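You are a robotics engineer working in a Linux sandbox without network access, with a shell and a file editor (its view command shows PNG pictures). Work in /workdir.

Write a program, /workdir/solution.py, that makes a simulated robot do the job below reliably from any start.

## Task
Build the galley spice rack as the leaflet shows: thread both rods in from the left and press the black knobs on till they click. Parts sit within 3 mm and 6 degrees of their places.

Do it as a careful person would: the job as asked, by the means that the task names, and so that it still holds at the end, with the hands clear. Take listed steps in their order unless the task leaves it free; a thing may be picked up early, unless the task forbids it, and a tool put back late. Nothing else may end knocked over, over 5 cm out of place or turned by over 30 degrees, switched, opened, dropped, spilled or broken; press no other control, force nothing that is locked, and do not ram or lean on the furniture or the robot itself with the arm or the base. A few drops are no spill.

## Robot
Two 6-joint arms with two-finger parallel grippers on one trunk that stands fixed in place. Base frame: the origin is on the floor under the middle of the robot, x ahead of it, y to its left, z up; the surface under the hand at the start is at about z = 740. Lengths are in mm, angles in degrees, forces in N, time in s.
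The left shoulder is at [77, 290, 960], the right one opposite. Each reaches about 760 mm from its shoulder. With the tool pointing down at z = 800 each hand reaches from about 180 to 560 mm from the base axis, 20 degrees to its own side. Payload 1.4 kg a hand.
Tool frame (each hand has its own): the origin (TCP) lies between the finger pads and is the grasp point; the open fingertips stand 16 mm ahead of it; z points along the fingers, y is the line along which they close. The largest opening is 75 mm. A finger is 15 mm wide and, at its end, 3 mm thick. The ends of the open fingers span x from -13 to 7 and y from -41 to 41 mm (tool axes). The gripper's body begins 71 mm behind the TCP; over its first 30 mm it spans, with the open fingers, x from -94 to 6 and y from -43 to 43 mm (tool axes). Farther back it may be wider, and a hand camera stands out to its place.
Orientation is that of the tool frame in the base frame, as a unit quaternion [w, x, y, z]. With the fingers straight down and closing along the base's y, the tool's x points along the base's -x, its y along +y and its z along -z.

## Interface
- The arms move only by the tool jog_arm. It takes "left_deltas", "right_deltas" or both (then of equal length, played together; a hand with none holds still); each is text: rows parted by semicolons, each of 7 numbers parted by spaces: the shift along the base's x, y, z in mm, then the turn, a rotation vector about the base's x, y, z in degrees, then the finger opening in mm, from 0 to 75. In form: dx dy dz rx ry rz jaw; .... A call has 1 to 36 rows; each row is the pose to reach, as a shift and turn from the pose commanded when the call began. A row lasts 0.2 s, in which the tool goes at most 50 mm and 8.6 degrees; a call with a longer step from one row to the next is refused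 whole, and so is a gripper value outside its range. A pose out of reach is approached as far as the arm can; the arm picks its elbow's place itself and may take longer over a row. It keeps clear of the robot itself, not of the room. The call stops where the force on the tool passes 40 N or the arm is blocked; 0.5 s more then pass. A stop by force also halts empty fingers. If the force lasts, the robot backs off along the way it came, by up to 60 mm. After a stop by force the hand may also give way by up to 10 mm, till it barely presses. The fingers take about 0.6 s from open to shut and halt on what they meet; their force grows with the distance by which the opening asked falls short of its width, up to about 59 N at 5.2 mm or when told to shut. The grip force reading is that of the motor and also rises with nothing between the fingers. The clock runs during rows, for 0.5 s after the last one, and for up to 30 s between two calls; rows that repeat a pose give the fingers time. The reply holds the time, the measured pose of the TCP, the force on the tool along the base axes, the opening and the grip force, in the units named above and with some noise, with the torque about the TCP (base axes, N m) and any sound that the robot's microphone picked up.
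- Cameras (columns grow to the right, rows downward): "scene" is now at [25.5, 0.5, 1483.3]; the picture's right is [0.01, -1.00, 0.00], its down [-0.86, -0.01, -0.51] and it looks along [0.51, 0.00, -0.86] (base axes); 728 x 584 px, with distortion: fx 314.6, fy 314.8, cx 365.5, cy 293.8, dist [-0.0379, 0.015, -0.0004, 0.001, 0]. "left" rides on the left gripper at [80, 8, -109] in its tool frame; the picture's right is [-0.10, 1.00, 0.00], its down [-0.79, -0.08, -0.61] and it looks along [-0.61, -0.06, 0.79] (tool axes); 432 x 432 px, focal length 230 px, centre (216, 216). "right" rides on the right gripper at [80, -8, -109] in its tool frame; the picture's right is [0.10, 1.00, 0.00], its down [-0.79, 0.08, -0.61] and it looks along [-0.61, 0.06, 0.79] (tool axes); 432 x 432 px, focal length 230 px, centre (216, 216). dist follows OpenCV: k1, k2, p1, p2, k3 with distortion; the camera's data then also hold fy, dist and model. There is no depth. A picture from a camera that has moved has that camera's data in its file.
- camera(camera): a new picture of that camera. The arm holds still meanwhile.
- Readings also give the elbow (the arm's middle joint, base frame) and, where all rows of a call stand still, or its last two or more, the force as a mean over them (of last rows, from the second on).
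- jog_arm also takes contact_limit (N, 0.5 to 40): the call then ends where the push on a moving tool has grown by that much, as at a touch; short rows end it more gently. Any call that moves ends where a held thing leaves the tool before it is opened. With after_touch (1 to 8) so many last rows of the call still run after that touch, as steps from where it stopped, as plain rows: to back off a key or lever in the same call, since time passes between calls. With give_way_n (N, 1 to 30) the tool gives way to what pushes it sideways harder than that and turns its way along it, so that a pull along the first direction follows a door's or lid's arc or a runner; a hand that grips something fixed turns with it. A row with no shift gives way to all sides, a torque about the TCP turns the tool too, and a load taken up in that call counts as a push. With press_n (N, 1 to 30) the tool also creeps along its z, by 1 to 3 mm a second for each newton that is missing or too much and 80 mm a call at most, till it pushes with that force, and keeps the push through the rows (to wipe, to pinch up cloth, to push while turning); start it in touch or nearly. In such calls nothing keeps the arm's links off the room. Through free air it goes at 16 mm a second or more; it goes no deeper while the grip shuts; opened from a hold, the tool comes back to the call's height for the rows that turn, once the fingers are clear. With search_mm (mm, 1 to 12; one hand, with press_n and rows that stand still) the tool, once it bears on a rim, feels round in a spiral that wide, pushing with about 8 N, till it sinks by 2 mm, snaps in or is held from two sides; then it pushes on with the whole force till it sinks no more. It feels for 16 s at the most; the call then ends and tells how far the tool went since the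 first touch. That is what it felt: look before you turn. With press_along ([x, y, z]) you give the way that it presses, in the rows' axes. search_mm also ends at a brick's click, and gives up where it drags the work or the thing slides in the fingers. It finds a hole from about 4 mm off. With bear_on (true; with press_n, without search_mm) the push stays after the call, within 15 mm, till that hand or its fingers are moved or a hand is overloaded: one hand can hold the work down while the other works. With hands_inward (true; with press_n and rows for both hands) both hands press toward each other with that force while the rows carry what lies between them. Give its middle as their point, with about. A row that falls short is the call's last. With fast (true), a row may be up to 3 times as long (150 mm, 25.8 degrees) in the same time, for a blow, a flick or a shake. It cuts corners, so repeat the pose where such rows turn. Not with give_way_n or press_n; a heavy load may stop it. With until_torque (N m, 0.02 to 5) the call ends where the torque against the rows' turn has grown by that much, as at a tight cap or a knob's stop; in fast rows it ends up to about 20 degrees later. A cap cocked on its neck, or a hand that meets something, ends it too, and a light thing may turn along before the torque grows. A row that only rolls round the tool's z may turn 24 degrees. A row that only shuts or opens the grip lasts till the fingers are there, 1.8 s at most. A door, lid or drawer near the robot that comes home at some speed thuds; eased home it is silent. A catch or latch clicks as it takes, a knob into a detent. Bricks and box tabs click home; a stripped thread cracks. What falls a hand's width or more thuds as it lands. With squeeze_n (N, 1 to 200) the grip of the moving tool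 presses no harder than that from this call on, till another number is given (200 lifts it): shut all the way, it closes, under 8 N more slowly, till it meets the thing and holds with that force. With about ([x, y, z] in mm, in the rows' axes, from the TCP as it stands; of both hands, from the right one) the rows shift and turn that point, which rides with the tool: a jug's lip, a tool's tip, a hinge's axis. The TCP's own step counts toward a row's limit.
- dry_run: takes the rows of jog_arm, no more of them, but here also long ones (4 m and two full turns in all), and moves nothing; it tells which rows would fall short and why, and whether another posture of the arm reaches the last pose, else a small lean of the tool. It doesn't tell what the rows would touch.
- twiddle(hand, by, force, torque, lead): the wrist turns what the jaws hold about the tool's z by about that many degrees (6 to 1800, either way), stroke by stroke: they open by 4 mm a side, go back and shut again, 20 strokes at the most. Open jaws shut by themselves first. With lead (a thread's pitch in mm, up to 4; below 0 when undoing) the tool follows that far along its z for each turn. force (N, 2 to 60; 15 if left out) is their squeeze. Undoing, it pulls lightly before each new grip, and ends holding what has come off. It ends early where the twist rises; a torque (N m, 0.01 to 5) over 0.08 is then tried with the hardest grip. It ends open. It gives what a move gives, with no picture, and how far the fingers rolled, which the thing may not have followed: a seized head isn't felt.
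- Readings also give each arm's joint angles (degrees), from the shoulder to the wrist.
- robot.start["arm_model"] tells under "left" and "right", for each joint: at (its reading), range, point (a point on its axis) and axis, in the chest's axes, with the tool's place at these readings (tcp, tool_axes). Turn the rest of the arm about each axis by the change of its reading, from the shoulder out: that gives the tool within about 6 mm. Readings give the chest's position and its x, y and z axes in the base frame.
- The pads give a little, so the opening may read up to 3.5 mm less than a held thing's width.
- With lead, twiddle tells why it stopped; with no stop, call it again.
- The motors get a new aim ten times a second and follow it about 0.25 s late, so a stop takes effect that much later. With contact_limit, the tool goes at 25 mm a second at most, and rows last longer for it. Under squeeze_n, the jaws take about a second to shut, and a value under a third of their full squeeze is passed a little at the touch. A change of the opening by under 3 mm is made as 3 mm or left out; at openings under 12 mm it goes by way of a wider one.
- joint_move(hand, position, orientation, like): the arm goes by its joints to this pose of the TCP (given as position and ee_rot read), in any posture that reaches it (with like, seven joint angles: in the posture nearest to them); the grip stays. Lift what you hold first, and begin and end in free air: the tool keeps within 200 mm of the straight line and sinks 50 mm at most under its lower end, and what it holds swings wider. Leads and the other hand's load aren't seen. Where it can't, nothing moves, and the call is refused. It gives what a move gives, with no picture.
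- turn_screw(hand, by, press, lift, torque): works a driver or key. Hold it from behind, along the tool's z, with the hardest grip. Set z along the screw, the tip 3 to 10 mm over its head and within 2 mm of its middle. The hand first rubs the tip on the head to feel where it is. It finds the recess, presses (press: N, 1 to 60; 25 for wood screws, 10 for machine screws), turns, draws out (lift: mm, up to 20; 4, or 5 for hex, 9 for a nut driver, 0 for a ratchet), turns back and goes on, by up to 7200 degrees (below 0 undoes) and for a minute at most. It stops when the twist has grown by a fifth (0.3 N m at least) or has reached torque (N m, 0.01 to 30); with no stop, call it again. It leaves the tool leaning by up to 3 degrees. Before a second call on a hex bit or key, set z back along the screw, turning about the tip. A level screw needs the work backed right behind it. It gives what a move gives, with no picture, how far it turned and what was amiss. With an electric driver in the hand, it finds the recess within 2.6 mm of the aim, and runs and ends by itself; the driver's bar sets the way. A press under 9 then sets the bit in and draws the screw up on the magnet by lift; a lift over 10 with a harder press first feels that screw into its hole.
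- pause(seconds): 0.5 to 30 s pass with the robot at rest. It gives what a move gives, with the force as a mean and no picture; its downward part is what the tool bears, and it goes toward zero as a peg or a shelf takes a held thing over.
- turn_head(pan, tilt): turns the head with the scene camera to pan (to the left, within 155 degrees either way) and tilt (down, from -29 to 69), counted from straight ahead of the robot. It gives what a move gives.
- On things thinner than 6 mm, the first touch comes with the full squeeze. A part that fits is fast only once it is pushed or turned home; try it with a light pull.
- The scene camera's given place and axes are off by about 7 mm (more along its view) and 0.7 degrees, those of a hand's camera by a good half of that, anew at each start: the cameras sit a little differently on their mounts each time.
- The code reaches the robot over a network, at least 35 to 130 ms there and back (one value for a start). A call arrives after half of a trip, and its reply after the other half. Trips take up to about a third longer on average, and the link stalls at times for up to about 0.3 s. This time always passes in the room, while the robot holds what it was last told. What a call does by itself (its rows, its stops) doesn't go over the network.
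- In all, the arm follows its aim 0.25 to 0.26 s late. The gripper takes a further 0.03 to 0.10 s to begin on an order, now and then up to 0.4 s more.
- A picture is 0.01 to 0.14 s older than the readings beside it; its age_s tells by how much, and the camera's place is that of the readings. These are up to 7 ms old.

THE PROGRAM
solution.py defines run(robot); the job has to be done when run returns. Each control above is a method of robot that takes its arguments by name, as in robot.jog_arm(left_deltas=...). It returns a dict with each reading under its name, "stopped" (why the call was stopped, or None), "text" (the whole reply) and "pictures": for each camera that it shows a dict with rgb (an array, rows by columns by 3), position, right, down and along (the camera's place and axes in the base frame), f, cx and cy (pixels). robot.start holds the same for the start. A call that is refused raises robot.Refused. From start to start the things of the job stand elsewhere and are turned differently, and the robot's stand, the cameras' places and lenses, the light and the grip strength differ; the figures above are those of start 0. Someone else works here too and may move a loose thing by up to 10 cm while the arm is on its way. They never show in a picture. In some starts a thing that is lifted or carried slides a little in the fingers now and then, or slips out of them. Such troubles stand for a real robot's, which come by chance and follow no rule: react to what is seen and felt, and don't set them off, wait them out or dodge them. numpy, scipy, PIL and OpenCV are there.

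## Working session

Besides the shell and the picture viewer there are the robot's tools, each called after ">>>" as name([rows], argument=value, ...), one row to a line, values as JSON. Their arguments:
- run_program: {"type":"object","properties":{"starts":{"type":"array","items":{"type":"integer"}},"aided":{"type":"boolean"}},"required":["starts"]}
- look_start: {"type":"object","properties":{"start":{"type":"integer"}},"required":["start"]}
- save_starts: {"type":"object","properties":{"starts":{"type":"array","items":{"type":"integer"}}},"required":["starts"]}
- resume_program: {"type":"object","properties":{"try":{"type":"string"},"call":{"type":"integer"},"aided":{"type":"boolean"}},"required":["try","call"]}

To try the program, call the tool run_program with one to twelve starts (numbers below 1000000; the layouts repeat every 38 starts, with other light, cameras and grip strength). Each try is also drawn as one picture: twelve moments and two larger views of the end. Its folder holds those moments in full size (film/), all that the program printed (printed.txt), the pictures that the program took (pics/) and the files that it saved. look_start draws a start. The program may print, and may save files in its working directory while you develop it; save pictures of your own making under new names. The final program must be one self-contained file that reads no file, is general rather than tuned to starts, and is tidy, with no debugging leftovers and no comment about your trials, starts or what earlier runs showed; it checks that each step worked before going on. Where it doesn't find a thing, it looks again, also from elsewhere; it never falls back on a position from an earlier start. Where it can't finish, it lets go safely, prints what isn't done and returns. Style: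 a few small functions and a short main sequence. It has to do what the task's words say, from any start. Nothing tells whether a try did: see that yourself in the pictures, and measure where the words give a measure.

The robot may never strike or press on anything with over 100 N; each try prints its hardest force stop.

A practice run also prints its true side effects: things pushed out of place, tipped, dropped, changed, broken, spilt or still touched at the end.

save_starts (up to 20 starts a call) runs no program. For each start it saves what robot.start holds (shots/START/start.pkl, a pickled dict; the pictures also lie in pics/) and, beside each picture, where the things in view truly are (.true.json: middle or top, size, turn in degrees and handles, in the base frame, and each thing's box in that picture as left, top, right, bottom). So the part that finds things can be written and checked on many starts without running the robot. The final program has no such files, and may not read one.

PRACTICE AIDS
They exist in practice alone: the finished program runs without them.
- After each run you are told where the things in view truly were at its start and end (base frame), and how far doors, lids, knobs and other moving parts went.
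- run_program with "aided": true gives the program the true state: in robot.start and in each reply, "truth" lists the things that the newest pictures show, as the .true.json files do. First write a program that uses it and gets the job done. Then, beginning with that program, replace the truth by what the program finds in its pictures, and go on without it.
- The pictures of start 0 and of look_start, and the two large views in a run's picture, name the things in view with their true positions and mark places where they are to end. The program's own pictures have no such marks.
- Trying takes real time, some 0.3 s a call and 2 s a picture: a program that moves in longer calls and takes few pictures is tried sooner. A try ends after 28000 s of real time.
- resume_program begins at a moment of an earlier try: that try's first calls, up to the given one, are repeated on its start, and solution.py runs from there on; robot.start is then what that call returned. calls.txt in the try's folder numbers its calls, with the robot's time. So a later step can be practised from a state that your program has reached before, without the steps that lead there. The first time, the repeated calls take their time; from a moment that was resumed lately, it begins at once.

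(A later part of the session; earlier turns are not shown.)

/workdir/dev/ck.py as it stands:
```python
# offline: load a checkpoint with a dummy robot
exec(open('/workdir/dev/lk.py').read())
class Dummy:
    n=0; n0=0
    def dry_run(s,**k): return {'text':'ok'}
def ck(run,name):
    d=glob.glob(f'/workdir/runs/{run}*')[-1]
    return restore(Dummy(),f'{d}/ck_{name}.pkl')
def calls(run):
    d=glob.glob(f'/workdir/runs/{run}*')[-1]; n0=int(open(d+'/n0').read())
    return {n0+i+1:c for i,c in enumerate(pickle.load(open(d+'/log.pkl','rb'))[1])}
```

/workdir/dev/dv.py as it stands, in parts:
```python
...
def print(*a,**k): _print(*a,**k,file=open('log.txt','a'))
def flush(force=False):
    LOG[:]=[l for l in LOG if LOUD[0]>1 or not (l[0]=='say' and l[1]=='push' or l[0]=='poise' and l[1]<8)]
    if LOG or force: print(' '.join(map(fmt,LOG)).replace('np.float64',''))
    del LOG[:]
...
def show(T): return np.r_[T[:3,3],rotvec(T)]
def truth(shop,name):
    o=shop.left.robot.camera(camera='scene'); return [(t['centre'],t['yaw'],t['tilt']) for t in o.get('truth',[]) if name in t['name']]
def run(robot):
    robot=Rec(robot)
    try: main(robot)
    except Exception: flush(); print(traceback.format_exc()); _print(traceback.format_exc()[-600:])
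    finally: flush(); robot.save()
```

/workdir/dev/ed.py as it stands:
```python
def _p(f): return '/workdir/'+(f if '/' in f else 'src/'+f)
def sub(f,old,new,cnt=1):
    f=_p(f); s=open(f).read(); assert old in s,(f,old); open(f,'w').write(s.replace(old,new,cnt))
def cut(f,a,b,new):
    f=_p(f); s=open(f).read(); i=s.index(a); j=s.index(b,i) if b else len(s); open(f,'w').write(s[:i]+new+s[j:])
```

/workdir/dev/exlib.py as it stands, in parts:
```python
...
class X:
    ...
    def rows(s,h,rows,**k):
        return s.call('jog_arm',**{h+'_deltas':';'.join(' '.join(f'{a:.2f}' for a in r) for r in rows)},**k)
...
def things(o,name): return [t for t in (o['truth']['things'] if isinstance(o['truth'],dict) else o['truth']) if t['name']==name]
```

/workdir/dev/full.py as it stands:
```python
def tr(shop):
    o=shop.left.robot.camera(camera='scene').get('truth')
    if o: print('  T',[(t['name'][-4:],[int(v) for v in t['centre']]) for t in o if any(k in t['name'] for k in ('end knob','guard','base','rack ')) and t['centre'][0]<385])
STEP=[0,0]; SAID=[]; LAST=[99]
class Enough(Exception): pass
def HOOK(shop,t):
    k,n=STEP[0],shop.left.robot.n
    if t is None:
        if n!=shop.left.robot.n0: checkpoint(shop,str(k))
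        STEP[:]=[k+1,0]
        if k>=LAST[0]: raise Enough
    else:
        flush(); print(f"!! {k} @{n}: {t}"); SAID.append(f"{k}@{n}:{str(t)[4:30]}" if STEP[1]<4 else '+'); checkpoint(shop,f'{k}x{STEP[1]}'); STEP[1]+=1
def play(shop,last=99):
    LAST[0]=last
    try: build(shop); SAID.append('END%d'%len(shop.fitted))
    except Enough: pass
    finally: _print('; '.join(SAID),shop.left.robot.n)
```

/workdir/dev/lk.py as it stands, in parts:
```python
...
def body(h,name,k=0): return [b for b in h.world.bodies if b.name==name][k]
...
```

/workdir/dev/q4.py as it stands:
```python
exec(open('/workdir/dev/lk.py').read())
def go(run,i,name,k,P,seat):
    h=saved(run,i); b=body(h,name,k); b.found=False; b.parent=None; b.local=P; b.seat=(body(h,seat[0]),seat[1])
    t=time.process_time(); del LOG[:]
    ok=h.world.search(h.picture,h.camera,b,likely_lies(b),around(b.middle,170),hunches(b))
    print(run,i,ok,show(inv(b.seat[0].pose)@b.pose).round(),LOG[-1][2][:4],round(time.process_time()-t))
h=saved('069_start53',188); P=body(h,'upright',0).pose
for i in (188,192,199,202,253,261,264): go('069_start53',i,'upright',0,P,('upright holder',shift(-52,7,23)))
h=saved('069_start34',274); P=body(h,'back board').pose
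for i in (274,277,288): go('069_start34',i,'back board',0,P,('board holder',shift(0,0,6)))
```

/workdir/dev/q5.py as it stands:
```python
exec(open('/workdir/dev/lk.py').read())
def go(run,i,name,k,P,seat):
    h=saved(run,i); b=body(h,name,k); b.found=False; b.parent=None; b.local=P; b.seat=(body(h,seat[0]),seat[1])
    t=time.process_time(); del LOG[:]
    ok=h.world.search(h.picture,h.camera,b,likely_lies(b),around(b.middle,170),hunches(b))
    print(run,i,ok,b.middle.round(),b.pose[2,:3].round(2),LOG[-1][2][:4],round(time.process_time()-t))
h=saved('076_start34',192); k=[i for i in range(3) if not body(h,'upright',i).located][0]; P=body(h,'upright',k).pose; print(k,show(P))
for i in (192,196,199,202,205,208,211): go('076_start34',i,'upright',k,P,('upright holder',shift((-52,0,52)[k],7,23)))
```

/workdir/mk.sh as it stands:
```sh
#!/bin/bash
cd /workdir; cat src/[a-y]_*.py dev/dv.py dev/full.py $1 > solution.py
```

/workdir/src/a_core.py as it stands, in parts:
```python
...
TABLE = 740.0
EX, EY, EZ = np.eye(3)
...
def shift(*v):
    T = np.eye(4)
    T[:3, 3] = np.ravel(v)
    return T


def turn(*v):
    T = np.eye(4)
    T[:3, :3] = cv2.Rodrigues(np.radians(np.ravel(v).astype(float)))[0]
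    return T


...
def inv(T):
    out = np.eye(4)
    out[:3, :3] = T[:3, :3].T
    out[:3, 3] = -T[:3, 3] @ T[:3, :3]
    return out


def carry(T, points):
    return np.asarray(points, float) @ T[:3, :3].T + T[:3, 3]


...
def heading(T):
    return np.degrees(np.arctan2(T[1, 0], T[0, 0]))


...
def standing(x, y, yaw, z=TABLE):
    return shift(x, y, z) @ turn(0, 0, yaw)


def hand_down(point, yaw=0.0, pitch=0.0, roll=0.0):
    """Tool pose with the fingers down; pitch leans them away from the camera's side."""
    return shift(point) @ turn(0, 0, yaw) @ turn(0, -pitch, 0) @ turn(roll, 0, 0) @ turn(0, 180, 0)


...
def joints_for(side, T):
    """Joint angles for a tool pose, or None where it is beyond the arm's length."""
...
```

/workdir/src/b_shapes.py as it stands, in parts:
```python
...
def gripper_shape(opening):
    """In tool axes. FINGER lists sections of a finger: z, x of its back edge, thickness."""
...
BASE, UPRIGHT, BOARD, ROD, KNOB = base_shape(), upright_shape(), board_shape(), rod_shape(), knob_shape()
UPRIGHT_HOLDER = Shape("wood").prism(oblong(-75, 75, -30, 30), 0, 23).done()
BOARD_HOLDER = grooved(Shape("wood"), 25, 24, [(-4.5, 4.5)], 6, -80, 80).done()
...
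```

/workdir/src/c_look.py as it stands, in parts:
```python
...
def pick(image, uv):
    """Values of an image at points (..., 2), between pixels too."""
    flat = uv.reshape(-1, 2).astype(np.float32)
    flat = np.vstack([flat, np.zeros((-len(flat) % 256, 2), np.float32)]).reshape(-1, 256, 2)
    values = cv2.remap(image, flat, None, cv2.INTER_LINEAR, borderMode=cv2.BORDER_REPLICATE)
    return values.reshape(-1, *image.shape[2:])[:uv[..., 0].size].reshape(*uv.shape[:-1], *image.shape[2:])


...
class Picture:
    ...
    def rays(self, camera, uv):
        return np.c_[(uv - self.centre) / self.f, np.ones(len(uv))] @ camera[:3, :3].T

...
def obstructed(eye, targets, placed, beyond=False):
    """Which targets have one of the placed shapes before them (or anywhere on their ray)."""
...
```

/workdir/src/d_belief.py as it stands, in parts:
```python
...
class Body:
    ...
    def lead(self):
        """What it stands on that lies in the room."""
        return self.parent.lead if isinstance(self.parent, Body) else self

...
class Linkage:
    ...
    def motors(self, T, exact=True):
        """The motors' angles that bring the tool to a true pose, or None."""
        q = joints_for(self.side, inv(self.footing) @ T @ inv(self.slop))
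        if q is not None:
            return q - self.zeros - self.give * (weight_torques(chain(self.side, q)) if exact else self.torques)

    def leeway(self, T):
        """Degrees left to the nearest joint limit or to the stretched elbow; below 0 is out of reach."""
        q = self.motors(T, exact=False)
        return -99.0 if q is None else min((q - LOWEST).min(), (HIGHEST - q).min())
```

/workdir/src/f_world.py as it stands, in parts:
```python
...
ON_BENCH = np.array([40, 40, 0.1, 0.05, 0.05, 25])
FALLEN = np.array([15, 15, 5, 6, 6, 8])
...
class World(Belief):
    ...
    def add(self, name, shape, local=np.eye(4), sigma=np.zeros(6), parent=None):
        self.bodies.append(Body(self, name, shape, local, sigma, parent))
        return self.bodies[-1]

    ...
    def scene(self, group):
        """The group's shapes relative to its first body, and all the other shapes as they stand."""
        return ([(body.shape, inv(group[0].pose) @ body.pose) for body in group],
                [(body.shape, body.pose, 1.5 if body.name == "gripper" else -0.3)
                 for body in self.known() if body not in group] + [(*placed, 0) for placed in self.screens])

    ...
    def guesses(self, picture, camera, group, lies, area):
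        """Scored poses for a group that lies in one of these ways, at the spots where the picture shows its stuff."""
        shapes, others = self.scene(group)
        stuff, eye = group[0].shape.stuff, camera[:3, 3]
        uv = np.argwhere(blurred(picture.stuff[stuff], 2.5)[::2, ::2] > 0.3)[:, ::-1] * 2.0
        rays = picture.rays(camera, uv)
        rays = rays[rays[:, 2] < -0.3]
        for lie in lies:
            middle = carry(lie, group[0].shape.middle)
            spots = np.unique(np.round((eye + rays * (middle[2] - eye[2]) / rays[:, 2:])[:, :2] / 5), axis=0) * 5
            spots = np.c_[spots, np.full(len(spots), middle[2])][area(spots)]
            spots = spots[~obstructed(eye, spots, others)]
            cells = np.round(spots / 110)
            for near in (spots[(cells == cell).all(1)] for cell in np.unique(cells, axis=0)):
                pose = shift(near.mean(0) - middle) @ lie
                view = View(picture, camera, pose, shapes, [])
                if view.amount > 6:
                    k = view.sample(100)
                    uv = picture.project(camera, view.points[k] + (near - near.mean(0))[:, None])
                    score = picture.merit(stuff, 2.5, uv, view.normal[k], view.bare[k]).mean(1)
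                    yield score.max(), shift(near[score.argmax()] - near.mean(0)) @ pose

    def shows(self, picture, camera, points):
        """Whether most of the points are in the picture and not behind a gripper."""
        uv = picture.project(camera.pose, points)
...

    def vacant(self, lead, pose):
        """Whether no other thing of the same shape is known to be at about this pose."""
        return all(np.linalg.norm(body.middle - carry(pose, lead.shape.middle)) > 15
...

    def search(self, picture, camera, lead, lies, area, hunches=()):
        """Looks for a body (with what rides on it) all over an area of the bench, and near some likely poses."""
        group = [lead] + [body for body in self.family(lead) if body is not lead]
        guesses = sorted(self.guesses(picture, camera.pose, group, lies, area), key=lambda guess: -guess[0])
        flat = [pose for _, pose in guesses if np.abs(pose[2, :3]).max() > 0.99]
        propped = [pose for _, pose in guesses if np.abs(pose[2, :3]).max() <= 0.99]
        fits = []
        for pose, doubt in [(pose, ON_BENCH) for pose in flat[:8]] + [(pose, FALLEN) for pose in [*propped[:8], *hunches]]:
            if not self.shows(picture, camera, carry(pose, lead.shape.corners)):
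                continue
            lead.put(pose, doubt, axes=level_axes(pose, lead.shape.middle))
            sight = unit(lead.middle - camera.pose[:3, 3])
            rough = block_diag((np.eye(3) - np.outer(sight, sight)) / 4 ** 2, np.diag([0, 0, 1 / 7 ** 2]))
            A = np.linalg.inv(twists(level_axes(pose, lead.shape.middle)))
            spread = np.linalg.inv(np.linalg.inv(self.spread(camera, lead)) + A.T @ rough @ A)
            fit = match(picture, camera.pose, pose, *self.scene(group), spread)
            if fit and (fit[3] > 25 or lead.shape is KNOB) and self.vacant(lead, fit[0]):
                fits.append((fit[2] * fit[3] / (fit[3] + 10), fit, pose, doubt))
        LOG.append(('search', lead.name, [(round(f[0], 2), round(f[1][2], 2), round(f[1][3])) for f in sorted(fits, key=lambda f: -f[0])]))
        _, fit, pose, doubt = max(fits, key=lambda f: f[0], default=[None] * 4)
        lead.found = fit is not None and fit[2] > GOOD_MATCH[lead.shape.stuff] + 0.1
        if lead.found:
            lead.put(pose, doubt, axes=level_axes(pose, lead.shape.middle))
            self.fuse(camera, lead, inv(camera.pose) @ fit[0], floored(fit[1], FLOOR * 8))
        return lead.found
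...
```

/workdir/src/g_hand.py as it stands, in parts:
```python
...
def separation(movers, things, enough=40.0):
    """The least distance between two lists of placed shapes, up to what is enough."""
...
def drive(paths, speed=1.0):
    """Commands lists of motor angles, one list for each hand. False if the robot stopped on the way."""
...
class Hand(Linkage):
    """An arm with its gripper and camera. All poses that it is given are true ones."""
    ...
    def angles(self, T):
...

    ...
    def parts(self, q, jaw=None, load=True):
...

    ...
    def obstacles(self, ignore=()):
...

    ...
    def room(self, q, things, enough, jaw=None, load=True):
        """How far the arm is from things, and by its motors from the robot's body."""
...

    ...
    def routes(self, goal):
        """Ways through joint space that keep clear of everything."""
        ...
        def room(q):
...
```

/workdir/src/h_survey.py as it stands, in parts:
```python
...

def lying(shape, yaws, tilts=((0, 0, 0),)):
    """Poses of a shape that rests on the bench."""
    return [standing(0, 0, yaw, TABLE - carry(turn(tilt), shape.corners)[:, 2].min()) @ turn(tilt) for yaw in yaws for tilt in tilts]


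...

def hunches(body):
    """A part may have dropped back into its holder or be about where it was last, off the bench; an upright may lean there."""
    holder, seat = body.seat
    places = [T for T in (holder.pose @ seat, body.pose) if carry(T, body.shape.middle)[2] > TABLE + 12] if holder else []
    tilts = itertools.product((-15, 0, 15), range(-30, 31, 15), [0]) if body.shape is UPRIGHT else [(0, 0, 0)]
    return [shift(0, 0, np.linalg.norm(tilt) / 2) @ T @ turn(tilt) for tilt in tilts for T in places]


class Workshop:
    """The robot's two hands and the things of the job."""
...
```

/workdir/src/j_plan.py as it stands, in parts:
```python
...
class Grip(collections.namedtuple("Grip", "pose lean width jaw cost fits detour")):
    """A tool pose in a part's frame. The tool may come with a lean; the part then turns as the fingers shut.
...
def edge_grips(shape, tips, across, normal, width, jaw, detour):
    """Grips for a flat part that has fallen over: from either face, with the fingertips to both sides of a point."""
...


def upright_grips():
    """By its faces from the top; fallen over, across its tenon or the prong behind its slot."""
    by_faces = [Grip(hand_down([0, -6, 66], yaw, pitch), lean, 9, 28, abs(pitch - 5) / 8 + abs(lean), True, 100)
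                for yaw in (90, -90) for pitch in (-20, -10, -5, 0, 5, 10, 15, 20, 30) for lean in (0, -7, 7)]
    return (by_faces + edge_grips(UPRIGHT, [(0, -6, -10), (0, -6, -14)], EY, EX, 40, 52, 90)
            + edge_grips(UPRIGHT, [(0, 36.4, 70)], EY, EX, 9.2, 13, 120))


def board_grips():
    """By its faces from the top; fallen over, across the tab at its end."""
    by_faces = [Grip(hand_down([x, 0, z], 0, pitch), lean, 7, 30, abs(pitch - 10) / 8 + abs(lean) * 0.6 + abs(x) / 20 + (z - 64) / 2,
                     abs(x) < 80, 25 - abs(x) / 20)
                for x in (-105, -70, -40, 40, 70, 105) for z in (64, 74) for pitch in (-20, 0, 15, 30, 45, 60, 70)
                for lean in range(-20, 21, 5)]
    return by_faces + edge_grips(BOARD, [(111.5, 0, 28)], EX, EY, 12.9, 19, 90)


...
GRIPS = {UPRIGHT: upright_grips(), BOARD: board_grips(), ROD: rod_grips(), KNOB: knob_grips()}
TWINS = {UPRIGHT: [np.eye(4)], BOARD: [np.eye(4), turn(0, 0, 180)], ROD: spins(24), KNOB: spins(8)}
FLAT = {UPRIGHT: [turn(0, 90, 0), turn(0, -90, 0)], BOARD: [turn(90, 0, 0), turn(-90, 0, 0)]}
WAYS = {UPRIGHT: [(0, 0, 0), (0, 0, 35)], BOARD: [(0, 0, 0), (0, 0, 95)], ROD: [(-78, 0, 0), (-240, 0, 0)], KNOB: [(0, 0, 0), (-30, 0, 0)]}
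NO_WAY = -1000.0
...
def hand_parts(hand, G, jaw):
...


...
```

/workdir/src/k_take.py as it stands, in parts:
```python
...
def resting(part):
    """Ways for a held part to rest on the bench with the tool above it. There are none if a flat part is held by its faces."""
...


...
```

View /workdir/pics/m.png

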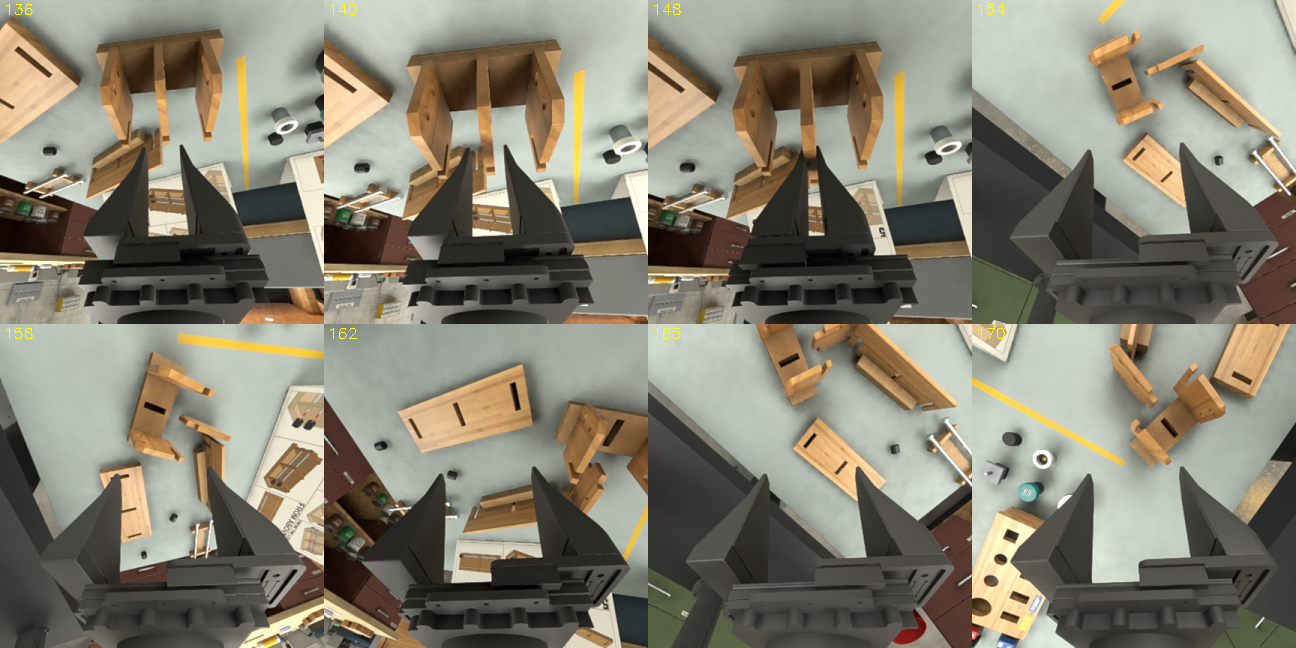

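```bash
cd /workdir; cat > /tmp/e.py <<'E'
exec(open('dev/ed.py').read())
cut('h_survey.py','def lying(','def hunches(','''def lying(shape, yaws, tilts=(np.eye(4),), doubt=ON_BENCH, level=TABLE):
    """Poses of a shape whose lowest corner is at a level, each with its doubt."""
    return [(standing(0, 0, yaw, level - carry(tilt, shape.corners)[:, 2].min()) @ tilt, doubt) for yaw in yaws for tilt in tilts]


def likely_lies(body):
    """How a thing may lie that is not where it was. A flat part may have fallen on a face or an edge, on top of something
    or against it; anything else is turned a little."""
    shape, yaws = body.shape, range(0, 360, 12)
    if shape not in FLAT:
        return lying(shape, heading(body.pose) + np.arange(-80, 81, 8), [turn(0, 1 if shape is ROD else 0, 0)])
    tilts = [turn(0, slope, 0) @ turn(0, 0, edge) @ face for face in FLAT[shape] for edge in range(0, 360, 90) for slope in (20, 42, 66, 86)]
    tilts = [tilt for tilt in tilts if np.ptp(carry(tilt, shape.corners)[:, 2]) < 110]
    return lying(shape, yaws, FLAT[shape]) + lying(shape, yaws, FLAT[shape], FALLEN, TABLE + 20) + lying(shape, yaws, tilts, FALLEN)


''')
sub('j_plan.py','''FLAT = {UPRIGHT: [turn(0, 90, 0), turn(0, -90, 0)], BOARD: [turn(90, 0, 0), turn(-90, 0, 0)]}
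''','')
sub('b_shapes.py','''UPRIGHT_HOLDER = ''','''FLAT = {UPRIGHT: [turn(0, 90, 0), turn(0, -90, 0)], BOARD: [turn(90, 0, 0), turn(-90, 0, 0)]}
UPRIGHT_HOLDER = ''')
sub('f_world.py','for lie in lies:','for lie, doubt in lies:')
sub('f_world.py','yield score.max(), shift(near[score.argmax()] - near.mean(0)) @ pose','yield score.max(), shift(near[score.argmax()] - near.mean(0)) @ pose, doubt')
cut('f_world.py','        flat = [pose for _, pose','            if not self.shows(','''        resting, fallen = ([guess[1:] for guess in guesses if guess[2] is doubt] for doubt in (ON_BENCH, FALLEN))
        fits = []
        for pose, doubt in resting[:8] + fallen[:20] + [(pose, FALLEN) for pose in hunches]:
''')
cut('j_plan.py','def upright_grips():','def board_grips():','''def upright_grips():
    """By its faces from the top. Fallen on an edge, from another side; fallen flat, across its tenon or the prong behind its slot."""
    from_top = [Grip(hand_down([0, -6, 66], yaw, pitch), lean, 9, 28, abs(pitch - 5) / 8 + abs(lean), True, 100)
                for yaw in (90, -90) for pitch in (-20, -10, -5, 0, 5, 10, 15, 20, 30) for lean in (0, -7, 7)]
    from_side = [Grip(shift(0, y, z) @ turn(side + pitch, 0, 0) @ hand_down([0, 0, 0], yaw), 0, 9, 28, abs(pitch) / 4, False, 100)
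                 for y, z, side in ((-26, 12, 90), (26, 12, -90), (-6, 0, 180)) for yaw in (90, -90) for pitch in (-20, 0, 20)]
    return (from_top + from_side + edge_grips(UPRIGHT, [(0, -6, -10), (0, -6, -14)], EY, EX, 40, 52, 90)
            + edge_grips(UPRIGHT, [(0, 36.4, 70)], EY, EX, 9.2, 13, 120))


''')
E
python3 /tmp/e.py; cat > dev/q7.py <<'E'
exec(open('/workdir/dev/ck.py').read())
s=ck('078_start34','3x0'); h=s.left; taker=h.other
top=[g for g in GRIPS[UPRIGHT] if g.fits and not g.lean]
for g in GRIPS[UPRIGHT]:
    if not g.fits and g.width==9:
        print(g.pose[:3,3].round(),g.pose[:3,2].round(1),g.pose[:3,0].round(1),round(separation([(gripper_shape(28),g.pose)],[(UPRIGHT,np.eye(4))])),[round(separation(hand_parts(taker, t.pose, 36), hand_parts(h, g.pose, 36), 30)) for t in top[::2]])
E
python3 dev/q7.py; python3 dev/q5.py | sed 's/np.float64//g'
```

```text
[  0. -26.  12.] [ 0.   0.9 -0.3] [-0.  -0.3 -0.9] 9 [16, 12, 14, -7, -37, -11, 0, 6, 14]
[  0. -26.  12.] [0. 1. 0.] [-0.  0. -1.] 9 [21, 17, 18, 19, 0, 5, 22, 22, 22]
[  0. -26.  12.] [0.  0.9 0.3] [-0.   0.3 -0.9] 9 [26, 23, 20, 20, 18, 23, 23, 25, 26]
[  0. -26.  12.] [ 0.   0.9 -0.3] [-0.   0.3  0.9] 9 [24, -1, -7, -16, -18, -19, -19, -5, 9]
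[  0. -26.  12.] [ 0.  1. -0.] [-0.  0.  1.] 9 [30, 30, 24, 3, -15, 3, 17, 30, 30]
[  0. -26.  12.] [0.  0.9 0.3] [-0.  -0.3  0.9] 9 [20, 20, 22, 21, 17, 21, 21, 20, 20]
[ 0. 26. 12.] [ 0.  -0.9  0.3] [-0.   0.3  0.9] 9 [23, 22, 21, 23, 23, 22, 21, 22, 26]
[ 0. 26. 12.] [ 0. -1. -0.] [-0. -0.  1.] 9 [1, 20, 28, 30, 30, 30, 30, 21, -2]
[ 0. 26. 12.] [ 0.  -0.9 -0.3] [-0.  -0.3  0.9] 9 [-22, -18, -5, 11, 30, 15, -6, -17, -16]
[ 0. 26. 12.] [ 0.  -0.9  0.3] [-0.  -0.3 -0.9] 9 [17, 27, 27, 30, 29, 27, 23, 22, 26]
[ 0. 26. 12.] [ 0. -1.  0.] [-0. -0. -1.] 9 [0, 14, 27, 28, 30, 24, 23, 24, 8]
[ 0. 26. 12.] [ 0.  -0.9 -0.3] [-0.   0.3 -0.9] 9 [-13, 0, 3, 20, 23, 19, 13, 8, -15]
[ 0. -6.  0.] [0.  0.3 0.9] [-0.   0.9 -0.3] 9 [30, 30, 29, 29, 30, 29, 30, 30, 30]
[ 0. -6.  0.] [0. 0. 1.] [-0.  1.  0.] 9 [30, 30, 30, 30, 30, 30, 30, 30, 30]
[ 0. -6.  0.] [ 0.  -0.3  0.9] [-0.   0.9  0.3] 9 [29, 29, 29, 29, 25, 29, 29, 29, 29]
[ 0. -6.  0.] [0.  0.3 0.9] [-0.  -0.9  0.3] 9 [30, 29, 29, 29, 30, 29, 29, 29, 30]
[ 0. -6.  0.] [0. 0. 1.] [-0. -1.  0.] 9 [30, 30, 30, 30, 30, 30, 30, 30, 30]
[ 0. -6.  0.] [ 0.  -0.3  0.9] [-0.  -0.9 -0.3] 9 [29, 29, 30, 30, 25, 30, 30, 29, 29]
2 [349.99  99.69 801.3   -1.06  -7.44 -84.4 ]
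076_start34 192 True [278.  64. 782.] [ 0.09  1.   -0.01] [((0.54), (0.69), 36), ((0.52), (0.69), 31), ((0.52), (0.67), 34), ((0.51), (0.68), 31)] 27
076_start34 196 True [282.  52. 780.] [ 0.17  0.98 -0.06] [((0.52), (0.66), 40), ((0.5), (0.63), 40), ((0.5), (0.62), 41), ((0.48), (0.6), 41)] 28
076_start34 199 True [404. 143. 760.] [0.95 0.06 0.32] [((0.54), (0.62), 60), ((0.53), (0.62), 60), ((0.52), (0.63), 51), ((0.51), (0.66), 34)] 28
076_start34 202 True [348.  72. 782.] [ 0.19 -0.98 -0.05] [((0.49), (0.59), 52), ((0.46), (0.56), 46), ((0.45), (0.55), 48), ((0.35), (0.46), 32)] 24
076_start34 205 False [341.  85. 848.] [-0.4   0.32  0.86] [((0.36), (0.45), 38), ((0.27), (0.38), 26), ((0.26), (0.36), 28), ((0.26), (0.37), 26)] 28
076_start34 208 True [277.  64. 780.] [-0.1   0.99  0.  ] [((0.53), (0.65), 44), ((0.51), (0.62), 44), ((0.48), (0.59), 45), ((0.47), (0.59), 39)] 28
076_start34 211 True [283.  72. 780.] [-0.22  0.98 -0.  ] [((0.53), (0.65), 45), ((0.5), (0.62), 43), ((0.46), (0.55), 52), ((0.45), (0.55), 46)] 27
```

```bash
cd /workdir; cat > /tmp/e.py <<'E'
exec(open('dev/ed.py').read())
sub('f_world.py','''    def search(self,''','''    def newness(self, picture, camera, body):
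        """Gives a rating of a flat part's poses, from 0 to 1, by how much wood they explain that no known thing does."""
        if body.shape not in FLAT:
            return lambda pose: 1
        eye, uv = camera[:3, 3], np.mgrid[2:picture.size[0]:4, 2:picture.size[1]:4].reshape(2, -1).T
        ends = eye + picture.rays(camera, uv)
        free = ~obstructed(eye, ends, [(shape, T, 2) for shape, T, _ in self.scene([body])[1]], True)
        ends, votes = ends[free], 2 * pick(picture.stuff["wood"], uv[free]) - 1
        return lambda pose: np.tanh(max(votes[obstructed(eye, ends, [(body.shape, pose, 0)], True)].sum(), 0) / 150)

    def search(self,''')
sub('f_world.py','''        guesses = sorted(self.guesses(picture, camera.pose, group, lies, area), key=lambda guess: -guess[0])
''','''        new = self.newness(picture, camera.pose, lead)
        guesses = sorted(self.guesses(picture, camera.pose, group, lies, area), key=lambda guess: -guess[0] * new(guess[1]))
''')
sub('f_world.py','''            if fit and (fit[3] > 25 or lead.shape is KNOB) and self.vacant(lead, fit[0]):
                fits.append((fit[2] * fit[3] / (fit[3] + 10), fit, pose, doubt))''','''            if fit and (fit[3] > 25 or lead.shape is KNOB) and self.vacant(lead, fit[0]) and new(fit[0]) > 0.1:
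                fits.append((fit[2] * fit[3] / (fit[3] + 10) * np.sqrt(new(fit[0])), fit, pose, doubt))''')
E
python3 /tmp/e.py; (python3 dev/q5.py > /tmp/a.txt 2>&1 &) ; python3 dev/q4.py 2>&1 | sed 's/np.float64//g' | tr -d '()' ; cat /tmp/a.txt | sed 's/np.float64//g' | tr -d '()'
```

```text
069_start53 188 True [-48.   7.  35.  18.  14.  -2.] [0.51, 0.82, 116, 0.51, 0.82, 113, 0.51, 0.81, 123, 0.5, 0.79, 121] 29
069_start53 192 True [-49.  11.  34.  18.  14.  -2.] [0.41, 0.82, 90, 0.4, 0.78, 97, 0.39, 0.78, 99, 0.24, 0.5, 105] 26
069_start53 199 True [-49.   7.  36.  17.  14.  -2.] [0.28, 0.78, 63, 0.12, 0.37, 63, 0.1, 0.31, 63, 0.09, 0.33, 52] 30
069_start53 202 True [-48.   8.  36.  18.  14.  -2.] [0.5, 0.75, 135, 0.5, 0.75, 137, 0.5, 0.75, 132, 0.5, 0.74, 135] 26
069_start53 253 True [-52.   8.  22.   0.  -0.   0.] [0.61, 0.81, 110, 0.61, 0.81, 110, 0.61, 0.8, 114, 0.6, 0.8, 113] 28
069_start53 261 True [-52.   8.  23.   0.  -0.  -0.] [0.32, 0.75, 68, 0.32, 0.75, 68, 0.32, 0.76, 66, 0.32, 0.76, 65] 26
069_start53 264 False [-55.  35. 117.  18.  26.  15.] [] 25
069_start34 274 True [  -8.    1.    3.   -0.   -0. -175.] [0.72, 0.79, 152, 0.72, 0.79, 152, 0.72, 0.79, 152, 0.72, 0.79, 152] 36
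069_start34 277 True [-5.  1.  4. -0.  0. -0.] [0.67, 0.71, 206, 0.67, 0.71, 201, 0.67, 0.71, 202, 0.67, 0.71, 199] 34
069_start34 288 True [-7.  1.  2. -1. -0. -0.] [0.7, 0.82, 170, 0.7, 0.82, 169, 0.7, 0.81, 170, 0.7, 0.81, 172] 33
2 [349.99  99.69 801.3   -1.06  -7.44 -84.4 ]
076_start34 192 True [408. 145. 763.] [0.93 0.01 0.38] [0.47, 0.57, 97, 0.46, 0.57, 82, 0.46, 0.56, 97, 0.46, 0.56, 92] 40
076_start34 196 True [408. 143. 764.] [0.99 0.01 0.12] [0.41, 0.56, 71, 0.41, 0.58, 64, 0.4, 0.56, 71, 0.39, 0.55, 60] 39
076_start34 199 True [404. 143. 760.] [0.95 0.06 0.32] [0.45, 0.62, 60, 0.44, 0.62, 60, 0.44, 0.63, 51, 0.35, 0.5, 52] 42
076_start34 202 True [409. 144. 761.] [0.95 0.06 0.32] [0.45, 0.58, 71, 0.45, 0.58, 74, 0.45, 0.57, 71, 0.45, 0.58, 72] 37
076_start34 205 True [405. 144. 761.] [0.94 0.02 0.34] [0.4, 0.63, 51, 0.39, 0.62, 51, 0.33, 0.52, 50, 0.29, 0.46, 50] 43
076_start34 208 True [406. 141. 761.] [0.93 0.04 0.37] [0.43, 0.57, 78, 0.43, 0.57, 78, 0.41, 0.56, 61, 0.41, 0.55, 64] 40
076_start34 211 True [407. 145. 763.] [0.93 0.01 0.37] [0.46, 0.6, 69, 0.45, 0.6, 69, 0.44, 0.58, 68, 0.4, 0.52, 78] 39
```

```bash
cd /workdir; cat > dev/e23.py <<'E'
# stress test: let parts fall in mid-carry
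import random
DROP={UPRIGHT:.8,BOARD:.8,ROD:0,KNOB:0}; TRIED=set()
_travel=Hand.travel
def travel(s,T,jaw=None):
    part=s.load
    if part and part.shape in DROP and id(part) not in TRIED:
        TRIED.add(id(part))
        if random.random()<DROP[part.shape]:
            path=next(filter(s.permitted,itertools.islice(s.routes(s.angles(T)),6)),None)
            if path:
                n=max(1,int(len(path)*random.uniform(.05,.8))); s.run(path[:n][::-2][::-1],.6,.3)
                s.load=None; s.jaw=30; drive({s:[joints_for(s.side,s.aim)]*4}); s.jaw=0; s.load=part
                SAID.append('DROP'); print('drop',part.name,show(part.pose))
                drive({s:[joints_for(s.side,s.aim)]*6})
    _travel(s,T,jaw)
Hand.travel=travel
_HOOK=HOOK
def HOOK(shop,t):
    _HOOK(shop,t)
    if STEP[1]==1 and SAID and 'DROP' in SAID[-2:]: print('truth',[x for x in truth(shop,'rack ') if 'base' not in x])
    if STEP[1]>=7: raise Enough
def main(robot):
    LOUD[:]=[0]; shop=Workshop(robot); play(shop,4)
E
./mk.sh dev/e23.py
```

```text
(no output)
```

>>> run_program(starts=[1,2,3,6,7,8], aided=true)

```text
start 1: the program ran to its end; ended at 877 s after 314 calls; force stops 0; side effects: none; picture: runs/082_start1/film.png
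truly, at the start (base frame, mm): spice rack base middle [413.0, -89.0, 749.0], turned 73.0 degrees; rack upright middle [420.0, 261.0, 797.0], turned -97.0 degrees; rack upright middle [413.0, 209.0, 797.0], turned -97.0 degrees; rack upright middle [407.0, 158.0, 797.0], turned -97.0 degrees; rack back board middle [551.0, 167.0, 788.0], turned -111.0 degrees; guard rail rod middle [549.0, -252.0, 761.0], turned -97.0 degrees; guard rail rod middle [597.0, -258.0, 761.0], turned -97.0 degrees; rail end knob middle [406.0, -278.0, 750.0], turned 90.0 degrees; rail end knob middle [465.0, -295.0, 750.0], turned 70.0 degrees; upright holder middle [407.0, 210.0, 751.0], turned -97.0 degrees; back board holder middle [551.0, 167.0, 752.0], turned -111.0 degrees; rail rest middle [574.0, -252.0, 751.0], turned -97.0 degrees; power outlet middle [515.0, 330.0, 760.0], turned -90.0 degrees; battery gauge middle [430.0, 390.0, 759.0], turned -90.0 degrees; charging outlet middle [515.0, 400.0, 760.0], turned -90.0 degrees; dimmer knob middle [590.0, 330.0, 750.0], turned -90.0 degrees
truly, at the end (base frame, mm): spice rack base middle [330.0, 4.0, 749.0], turned -103.0 degrees; rack upright middle [308.0, -94.0, 792.0], turned -104.0 degrees; rack upright middle [398.0, 165.0, 813.0], turned -97.0 degrees; rack upright middle [406.0, 156.0, 800.0], turned -97.0 degrees; rack back board middle [551.0, 167.0, 788.0], turned -111.0 degrees; guard rail rod middle [549.0, -252.0, 761.0], turned -97.0 degrees; guard rail rod middle [597.0, -258.0, 761.0], turned -97.0 degrees; rail end knob middle [406.0, -278.0, 750.0], turned 90.0 degrees; rail end knob middle [465.0, -295.0, 750.0], turned 70.0 degrees; battery gauge middle [430.0, 390.0, 759.0], turned -90.0 degrees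; upright holder middle [408.0, 217.0, 751.0], turned -97.0 degrees; charging outlet middle [515.0, 400.0, 760.0], turned -90.0 degrees; power outlet middle [515.0, 330.0, 760.0], turned -90.0 degrees; rail rest middle [574.0, -252.0, 751.0], turned -97.0 degrees; switch panel middle [470.0, 585.0, 765.0], turned -90.0 degrees; back board holder middle [551.0, 167.0, 752.0], turned -111.0 degrees
DROP; 1@136:upright is not where it wa; DROP; 1@176:upright is not where it wa; 1@207:upright is not where it wa; 2@275:and can take the upright; 2@279:and can take the upright; 2@279:and can take the upright; 2@295:and can take the upright; +; +; + 314

start 2: the program ran to its end; ended at 783 s after 330 calls; force stops 0; side effects: none; picture: runs/082_start2/film.png
truly, at the start (base frame, mm): spice rack base middle [447.0, -133.0, 749.0], turned 174.0 degrees; rack upright middle [479.0, 189.0, 797.0], turned -81.0 degrees; rack upright middle [487.0, 138.0, 797.0], turned -81.0 degrees; rack upright middle [496.0, 87.0, 797.0], turned -81.0 degrees; rack back board middle [691.0, 105.0, 788.0], turned -80.0 degrees; guard rail rod middle [645.0, -228.0, 761.0], turned -105.0 degrees; guard rail rod middle [691.0, -240.0, 761.0], turned -105.0 degrees; rail end knob middle [430.0, -229.0, 750.0], turned 53.0 degrees; rail end knob middle [443.0, -320.0, 750.0], turned 81.0 degrees; battery gauge middle [530.0, 340.0, 759.0], turned -90.0 degrees; switch panel middle [570.0, 535.0, 765.0], turned -90.0 degrees; charging outlet middle [615.0, 350.0, 760.0], turned -90.0 degrees; upright holder middle [480.0, 137.0, 751.0], turned -81.0 degrees; power outlet middle [615.0, 280.0, 760.0], turned -90.0 degrees; rail rest middle [668.0, -231.0, 751.0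], turned -105.0 degrees
truly, at the end (base frame, mm): spice rack base middle [316.0, -7.0, 749.0], turned -89.0 degrees; rack upright middle [318.0, -107.0, 792.0], turned -89.0 degrees; rack upright middle [316.0, -8.0, 792.0], turned -89.0 degrees; rack upright middle [315.0, 93.0, 792.0], turned -89.0 degrees; rack back board middle [344.0, -7.0, 801.0], turned -89.0 degrees; rail end knob middle [430.0, -229.0, 750.0], turned 53.0 degrees; rail end knob middle [443.0, -320.0, 750.0], turned 81.0 degrees; upright holder middle [480.0, 137.0, 751.0], turned -80.0 degrees; battery gauge middle [530.0, 340.0, 759.0], turned -90.0 degrees; back board holder middle [713.0, 115.0, 752.0], turned -65.0 degrees; power outlet middle [615.0, 280.0, 760.0], turned -90.0 degrees
3@224:upright doesn't go into it; DROP; 4@267:back board is not where it 330

start 3: the program ran to its end; ended at 961 s after 396 calls; force stops 0; side effects: none; picture: runs/082_start3/film.png
truly, at the start (base frame, mm): spice rack base middle [538.0, -142.0, 749.0], turned 68.0 degrees; rack upright middle [423.0, 166.0, 797.0], turned -70.0 degrees; rack upright middle [441.0, 117.0, 797.0], turned -70.0 degrees; rack upright middle [458.0, 68.0, 797.0], turned -70.0 degrees; rack back board middle [667.0, 127.0, 788.0], turned -118.0 degrees; guard rail rod middle [675.0, -271.0, 761.0], turned -94.0 degrees; guard rail rod middle [723.0, -275.0, 761.0], turned -94.0 degrees; rail end knob middle [433.0, -302.0, 750.0], turned 122.0 degrees; rail end knob middle [564.0, -328.0, 750.0], turned 106.0 degrees; battery gauge middle [530.0, 340.0, 759.0], turned -90.0 degrees; switch panel middle [570.0, 535.0, 765.0], turned -90.0 degrees; charging outlet middle [615.0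, 350.0, 760.0], turned -90.0 degrees; rail rest middle [699.0, -270.0, 751.0], turned -94.0 degrees; upright holder middle [434.0, 115.0, 751.0], turned -70.0 degrees; power outlet middle [615.0, 280.0, 760.0], turned -90.0 degrees
truly, at the end (base frame, mm): spice rack base middle [329.0, 11.0, 749.0], turned -84.0 degrees; rack upright middle [318.0, 110.0, 792.0], turned -83.0 degrees; rack upright middle [329.0, 11.0, 792.0], turned -83.0 degrees; rack upright middle [340.0, -89.0, 792.0], turned -83.0 degrees; rack back board middle [357.0, 14.0, 801.0], turned -84.0 degrees; guard rail rod middle [675.0, -271.0, 761.0], turned -94.0 degrees; guard rail rod middle [723.0, -275.0, 761.0], turned -94.0 degrees; rail end knob middle [433.0, -302.0, 750.0], turned 122.0 degrees; rail end knob middle [564.0, -328.0, 750.0], turned 106.0 degrees; upright holder middle [434.0, 115.0, 751.0], turned -70.0 degrees; back board holder middle [666.0, 127.0, 752.0], turned -118.0 degrees; dimmer knob middle [690.0, 280.0, 750.0], turned -90.0 degrees
DROP; 2@187:upright is not where it wa; 2@198:upright is not where it wa; DROP; 4@323:back board is not where it 396

start 6: the program ran to its end; ended at 1180 s after 460 calls; force stops 0; side effects: none; picture: runs/082_start6/film.png
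truly, at the start (base frame, mm): spice rack base middle [350.0, -144.0, 749.0], turned 10.0 degrees; rack upright middle [430.0, 160.0, 797.0], turned -114.0 degrees; rack upright middle [408.0, 113.0, 797.0], turned -114.0 degrees; rack upright middle [387.0, 65.0, 797.0], turned -114.0 degrees; rack back board middle [573.0, 62.0, 788.0], turned -124.0 degrees; guard rail rod middle [558.0, -270.0, 761.0], turned -117.0 degrees; guard rail rod middle [600.0, -292.0, 761.0], turned -116.0 degrees; rail end knob middle [347.0, -269.0, 750.0], turned 58.0 degrees; rail end knob middle [425.0, -326.0, 750.0], turned 88.0 degrees; battery gauge middle [430.0, 340.0, 759.0], turned -90.0 degrees; switch panel middle [470.0, 535.0, 765.0], turned -90.0 degrees; charging outlet middle [515.0, 350.0, 760.0], turned -90.0 degrees; power outlet middle [515.0, 280.0, 760.0], turned -90.0 degrees; dimmer unit middle [590.0, 350.0, 762.0], turned -90.0 degrees; upright holder middle [402.0, 116.0, 751.0], turned -114.0 degrees; dimmer knob middle [590.0, 280.0, 750.0], turned -90.0 degrees
truly, at the end (base frame, mm): spice rack base middle [325.0, -129.0, 749.0], turned -93.0 degrees; rack upright middle [321.0, -229.0, 792.0], turned -93.0 degrees; rack upright middle [326.0, -129.0, 792.0], turned -93.0 degrees; rack upright middle [330.0, -29.0, 792.0], turned -93.0 degrees; rack back board middle [354.0, -131.0, 801.0], turned -93.0 degrees; guard rail rod middle [558.0, -270.0, 761.0], turned -117.0 degrees; guard rail rod middle [600.0, -292.0, 761.0], turned -116.0 degrees; rail end knob middle [424.0, -227.0, 750.0], turned 98.0 degrees; rail end knob middle [425.0, -326.0, 750.0], turned 88.0 degrees; rail rest middle [580.0, -279.0, 751.0], turned -117.0 degrees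; upright holder middle [403.0, 122.0, 751.0], turned -113.0 degrees; back board holder middle [568.0, 66.0, 752.0], turned -124.0 degrees; leaflet middle [790.0, -173.0, 873.0], turned -90.0 degrees; power outlet middle [515.0, 280.0, 760.0], turned -90.0 degrees; battery gauge middle [430.0, 340.0, 759.0], turned -90.0 degrees
DROP; 1@138:upright is not where it wa; 1@166:upright can't be handed ov; DROP; 1@170:upright is not where it wa; 1@191:upright can't be handed ov; DROP; +; 3@326:upright is not where it wa; DROP; 4@407:back board is not where it 460

start 7: the program ran to its end; ended at 927 s after 382 calls; force stops 0; side effects: none; picture: runs/082_start7/film.png
truly, at the start (base frame, mm): spice rack base middle [395.0, -54.0, 749.0], turned 159.0 degrees; rack upright middle [442.0, 229.0, 797.0], turned -123.0 degrees; rack upright middle [414.0, 185.0, 797.0], turned -123.0 degrees; rack upright middle [386.0, 142.0, 797.0], turned -123.0 degrees; rack back board middle [604.0, 94.0, 788.0], turned -81.0 degrees; guard rail rod middle [559.0, -181.0, 761.0], turned -93.0 degrees; guard rail rod middle [607.0, -183.0, 761.0], turned -93.0 degrees; rail end knob middle [413.0, -249.0, 750.0], turned 112.0 degrees; rail end knob middle [402.0, -313.0, 750.0], turned 120.0 degrees; battery gauge middle [430.0, 390.0, 759.0], turned -90.0 degrees; charging outlet middle [515.0, 400.0, 760.0], turned -90.0 degrees; switch panel middle [470.0, 585.0, 765.0], turned -90.0 degrees; power outlet middle [515.0, 330.0, 760.0], turned -90.0 degrees; upright holder middle [408.0, 189.0, 751.0], turned -123.0 degrees; rail rest middle [583.0, -180.0, 751.0], turned -93.0 degrees; dimmer unit middle [590.0, 400.0, 762.0], turned -90.0 degrees
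truly, at the end (base frame, mm): spice rack base middle [315.0, -47.0, 749.0], turned -105.0 degrees; rack upright middle [289.0, -143.0, 792.0], turned -106.0 degrees; rack upright middle [315.0, -47.0, 792.0], turned -105.0 degrees; rack upright middle [371.0, 121.0, 797.0], turned -119.0 degrees; rack back board middle [604.0, 94.0, 788.0], turned -81.0 degrees; guard rail rod middle [559.0, -181.0, 761.0], turned -93.0 degrees; guard rail rod middle [607.0, -183.0, 761.0], turned -93.0 degrees; rail end knob middle [413.0, -249.0, 750.0], turned 112.0 degrees; rail end knob middle [402.0, -313.0, 750.0], turned 120.0 degrees; battery gauge middle [430.0, 390.0, 759.0], turned -90.0 degrees; rail rest middle [583.0, -180.0, 751.0], turned -93.0 degrees; charging outlet middle [515.0, 400.0, 760.0], turned -90.0 degrees; power outlet middle [515.0, 330.0, 760.0], turned -90.0 degrees; upright holder middle [391.0, 170.0, 751.0], turned -119.0 degrees; switch panel middle [470.0, 585.0, 765.0], turned -90.0 degrees; dimmer unit middle [590.0, 400.0, 762.0], turned -90.0 degrees
DROP; 1@137:upright is not where it wa; DROP; 1@166:upright is not where it wa; 1@176:upright is not where it wa; 1@199:upright is not where it wa; 2@267:upright is not where it wa; 3@343:and can take the upright; 3@347:and can take the upright; 3@347:and can take the upright; 3@362:and can take the upright; +; +; + 382

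start 8: the program ran to its end; ended at 1322 s after 526 calls; force stops 0; side effects: none; picture: runs/082_start8/film.png
truly, at the start (base frame, mm): spice rack base middle [411.0, -65.0, 749.0], turned -133.0 degrees; rack upright middle [396.0, 219.0, 797.0], turned -83.0 degrees; rack upright middle [402.0, 167.0, 797.0], turned -83.0 degrees; rack upright middle [408.0, 115.0, 797.0], turned -83.0 degrees; rack back board middle [613.0, 116.0, 788.0], turned -70.0 degrees; guard rail rod middle [595.0, -190.0, 761.0], turned -93.0 degrees; guard rail rod middle [643.0, -192.0, 761.0], turned -93.0 degrees; rail end knob middle [390.0, -239.0, 750.0], turned 115.0 degrees; rail end knob middle [493.0, -255.0, 750.0], turned 112.0 degrees; battery gauge middle [430.0, 390.0, 759.0], turned -90.0 degrees; switch panel middle [470.0, 585.0, 765.0], turned -90.0 degrees; charging outlet middle [515.0, 400.0, 760.0], turned -90.0 degrees; power outlet middle [515.0, 330.0, 760.0], turned -90.0 degrees; upright holder middle [395.0, 166.0, 751.0], turned -83.0 degrees; dimmer unit middle [590.0, 400.0, 762.0], turned -90.0 degrees; dimmer knob middle [590.0, 330.0, 750.0], turned -90.0 degrees
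truly, at the end (base frame, mm): spice rack base middle [338.0, -35.0, 749.0], turned -92.0 degrees; rack upright middle [335.0, -135.0, 792.0], turned -93.0 degrees; rack upright middle [338.0, -35.0, 792.0], turned -93.0 degrees; rack upright middle [342.0, 65.0, 792.0], turned -93.0 degrees; rack back board middle [367.0, -37.0, 801.0], turned -92.0 degrees; guard rail rod middle [595.0, -190.0, 761.0], turned -93.0 degrees; guard rail rod middle [643.0, -192.0, 761.0], turned -93.0 degrees; rail end knob middle [390.0, -239.0, 750.0], turned 115.0 degrees; rail end knob middle [493.0, -255.0, 750.0], turned 112.0 degrees; upright holder middle [390.0, 169.0, 751.0], turned -86.0 degrees; rail rest middle [619.0, -188.0, 751.0], turned -93.0 degrees; back board holder middle [609.0, 115.0, 752.0], turned -70.0 degrees; power outlet middle [515.0, 330.0, 760.0], turned -90.0 degrees; battery gauge middle [430.0, 390.0, 759.0], turned -90.0 degrees; dimmer knob middle [590.0, 330.0, 750.0], turned -90.0 degrees; leaflet middle [790.0, 8.0, 873.0], turned -91.0 degrees
1@85:base is not where it was; DROP; 1@135:upright is not where it wa; DROP; 1@159:upright is not where it wa; 2@217:se is beyond the left arm'; 3@269:upright is not where it wa; DROP; 4@363:back board is not where it; 4@429:back board doesn't go home; 4@462:back board misses its slot; 4@492:back board doesn't go home 526
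```

```bash
cd /workdir; cat > dev/q8.py <<'E'
exec(open('/workdir/dev/ck.py').read())
for run,k in (('082_start1','2x0'),('082_start7','3x0')):
    s=ck(run,k); H=s.holders[0].pose; print(run,'holder',show(H).round(),'base',show(s.base.pose).round())
    for u in s.uprights:
        print(' ',u in s.fitted,u.parent and u.parent.name,u.located,show(inv(H)@u.pose).round())
        if u in s.fitted: continue
        h=s.left; rows=[]
        for g in GRIPS[UPRIGHT]:
            T=u.pose@g.taken
            lee=min(h.leeway(P) for P in [T, T @ shift(0, 0, -45), shift(0, 0, 35) @ T])
            if T[2,2]<0 and lee>3:
                q=h.motors(T,False); P=h.parts(q,g.jaw,False)
                rows.append((round(h.room(q,h.obstacles(),6,g.jaw,False),1),g.width,round(lee),[(b.name,float(round(separation(P,[(b.shape,b.pose)],9),1))) for b in s.things() if separation(P,[(b.shape,b.pose)],9)<2],round(separation(P,s.world.fixtures,9))))
        for r in sorted(rows,key=lambda r:-r[0])[:3]: print('    ',r)
E
python3 dev/q8.py; ls runs/082_start1/ov | grep jpg | tail -22 | tr '\n' ' '; ls runs/082_start7/ov | grep jpg | tail -22| tr '\n' ' '
```

```text
082_start1 holder [393. 214. 740.   0.  -0. -97.] base [329. -21. 740.  -0.  -0. -84.]
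  True base True [338. -12.  18.   0.  -0.  14.]
  False None True [47. -2. 40.  0. 13. -2.]
     (np.float64(-0.4), 9, 14, [('upright', -0.4)], 9)
     (np.float64(-0.4), 9, 33, [('upright', -0.4)], 9)
     (np.float64(-0.4), 9, 40, [('upright', -0.4)], 9)
  False upright holder True [52.  7. 23.  0. -0.  0.]
     (np.float64(-0.1), 9, 15, [('upright', -0.1)], 9)
     (np.float64(-0.5), 9, 22, [('upright', -0.5)], 9)
     (np.float64(-0.9), 9, 29, [('upright', -0.9)], 9)
082_start7 holder [ 383.  176.  740.    0.    0. -118.] base [363. -33. 740.  -0.  -0. -99.]
  True base True [288. 114.  18.  -0.  -0.  19.]
  True base True [193.  81.  18.   0.   0.  19.]
  False None True [-111.   -0.   27.   24. -115. -101.]
     (np.float64(0.6), 9, 58, [], 1)
     (np.float64(-0.3), 9, 27, [], 0)
     (np.float64(-35.5), 9.2, 7, [('upright', 1.7)], -35)
180.jpg 183.jpg 189.jpg 193.jpg 212.jpg 216.jpg 220.jpg 224.jpg 228.jpg 230.jpg 235.jpg 243.jpg 245.jpg 260.jpg 264.jpg 275.jpg 282.jpg 285.jpg 295.jpg 300.jpg 302.jpg 314.jpg 257.jpg 258.jpg 263.jpg 267.jpg 271.jpg 274.jpg 278.jpg 281.jpg 287.jpg 290.jpg 299.jpg 305.jpg 308.jpg 323.jpg 327.jpg 343.jpg 350.jpg 353.jpg 362.jpg 367.jpg 371.jpg 382.jpg 
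```

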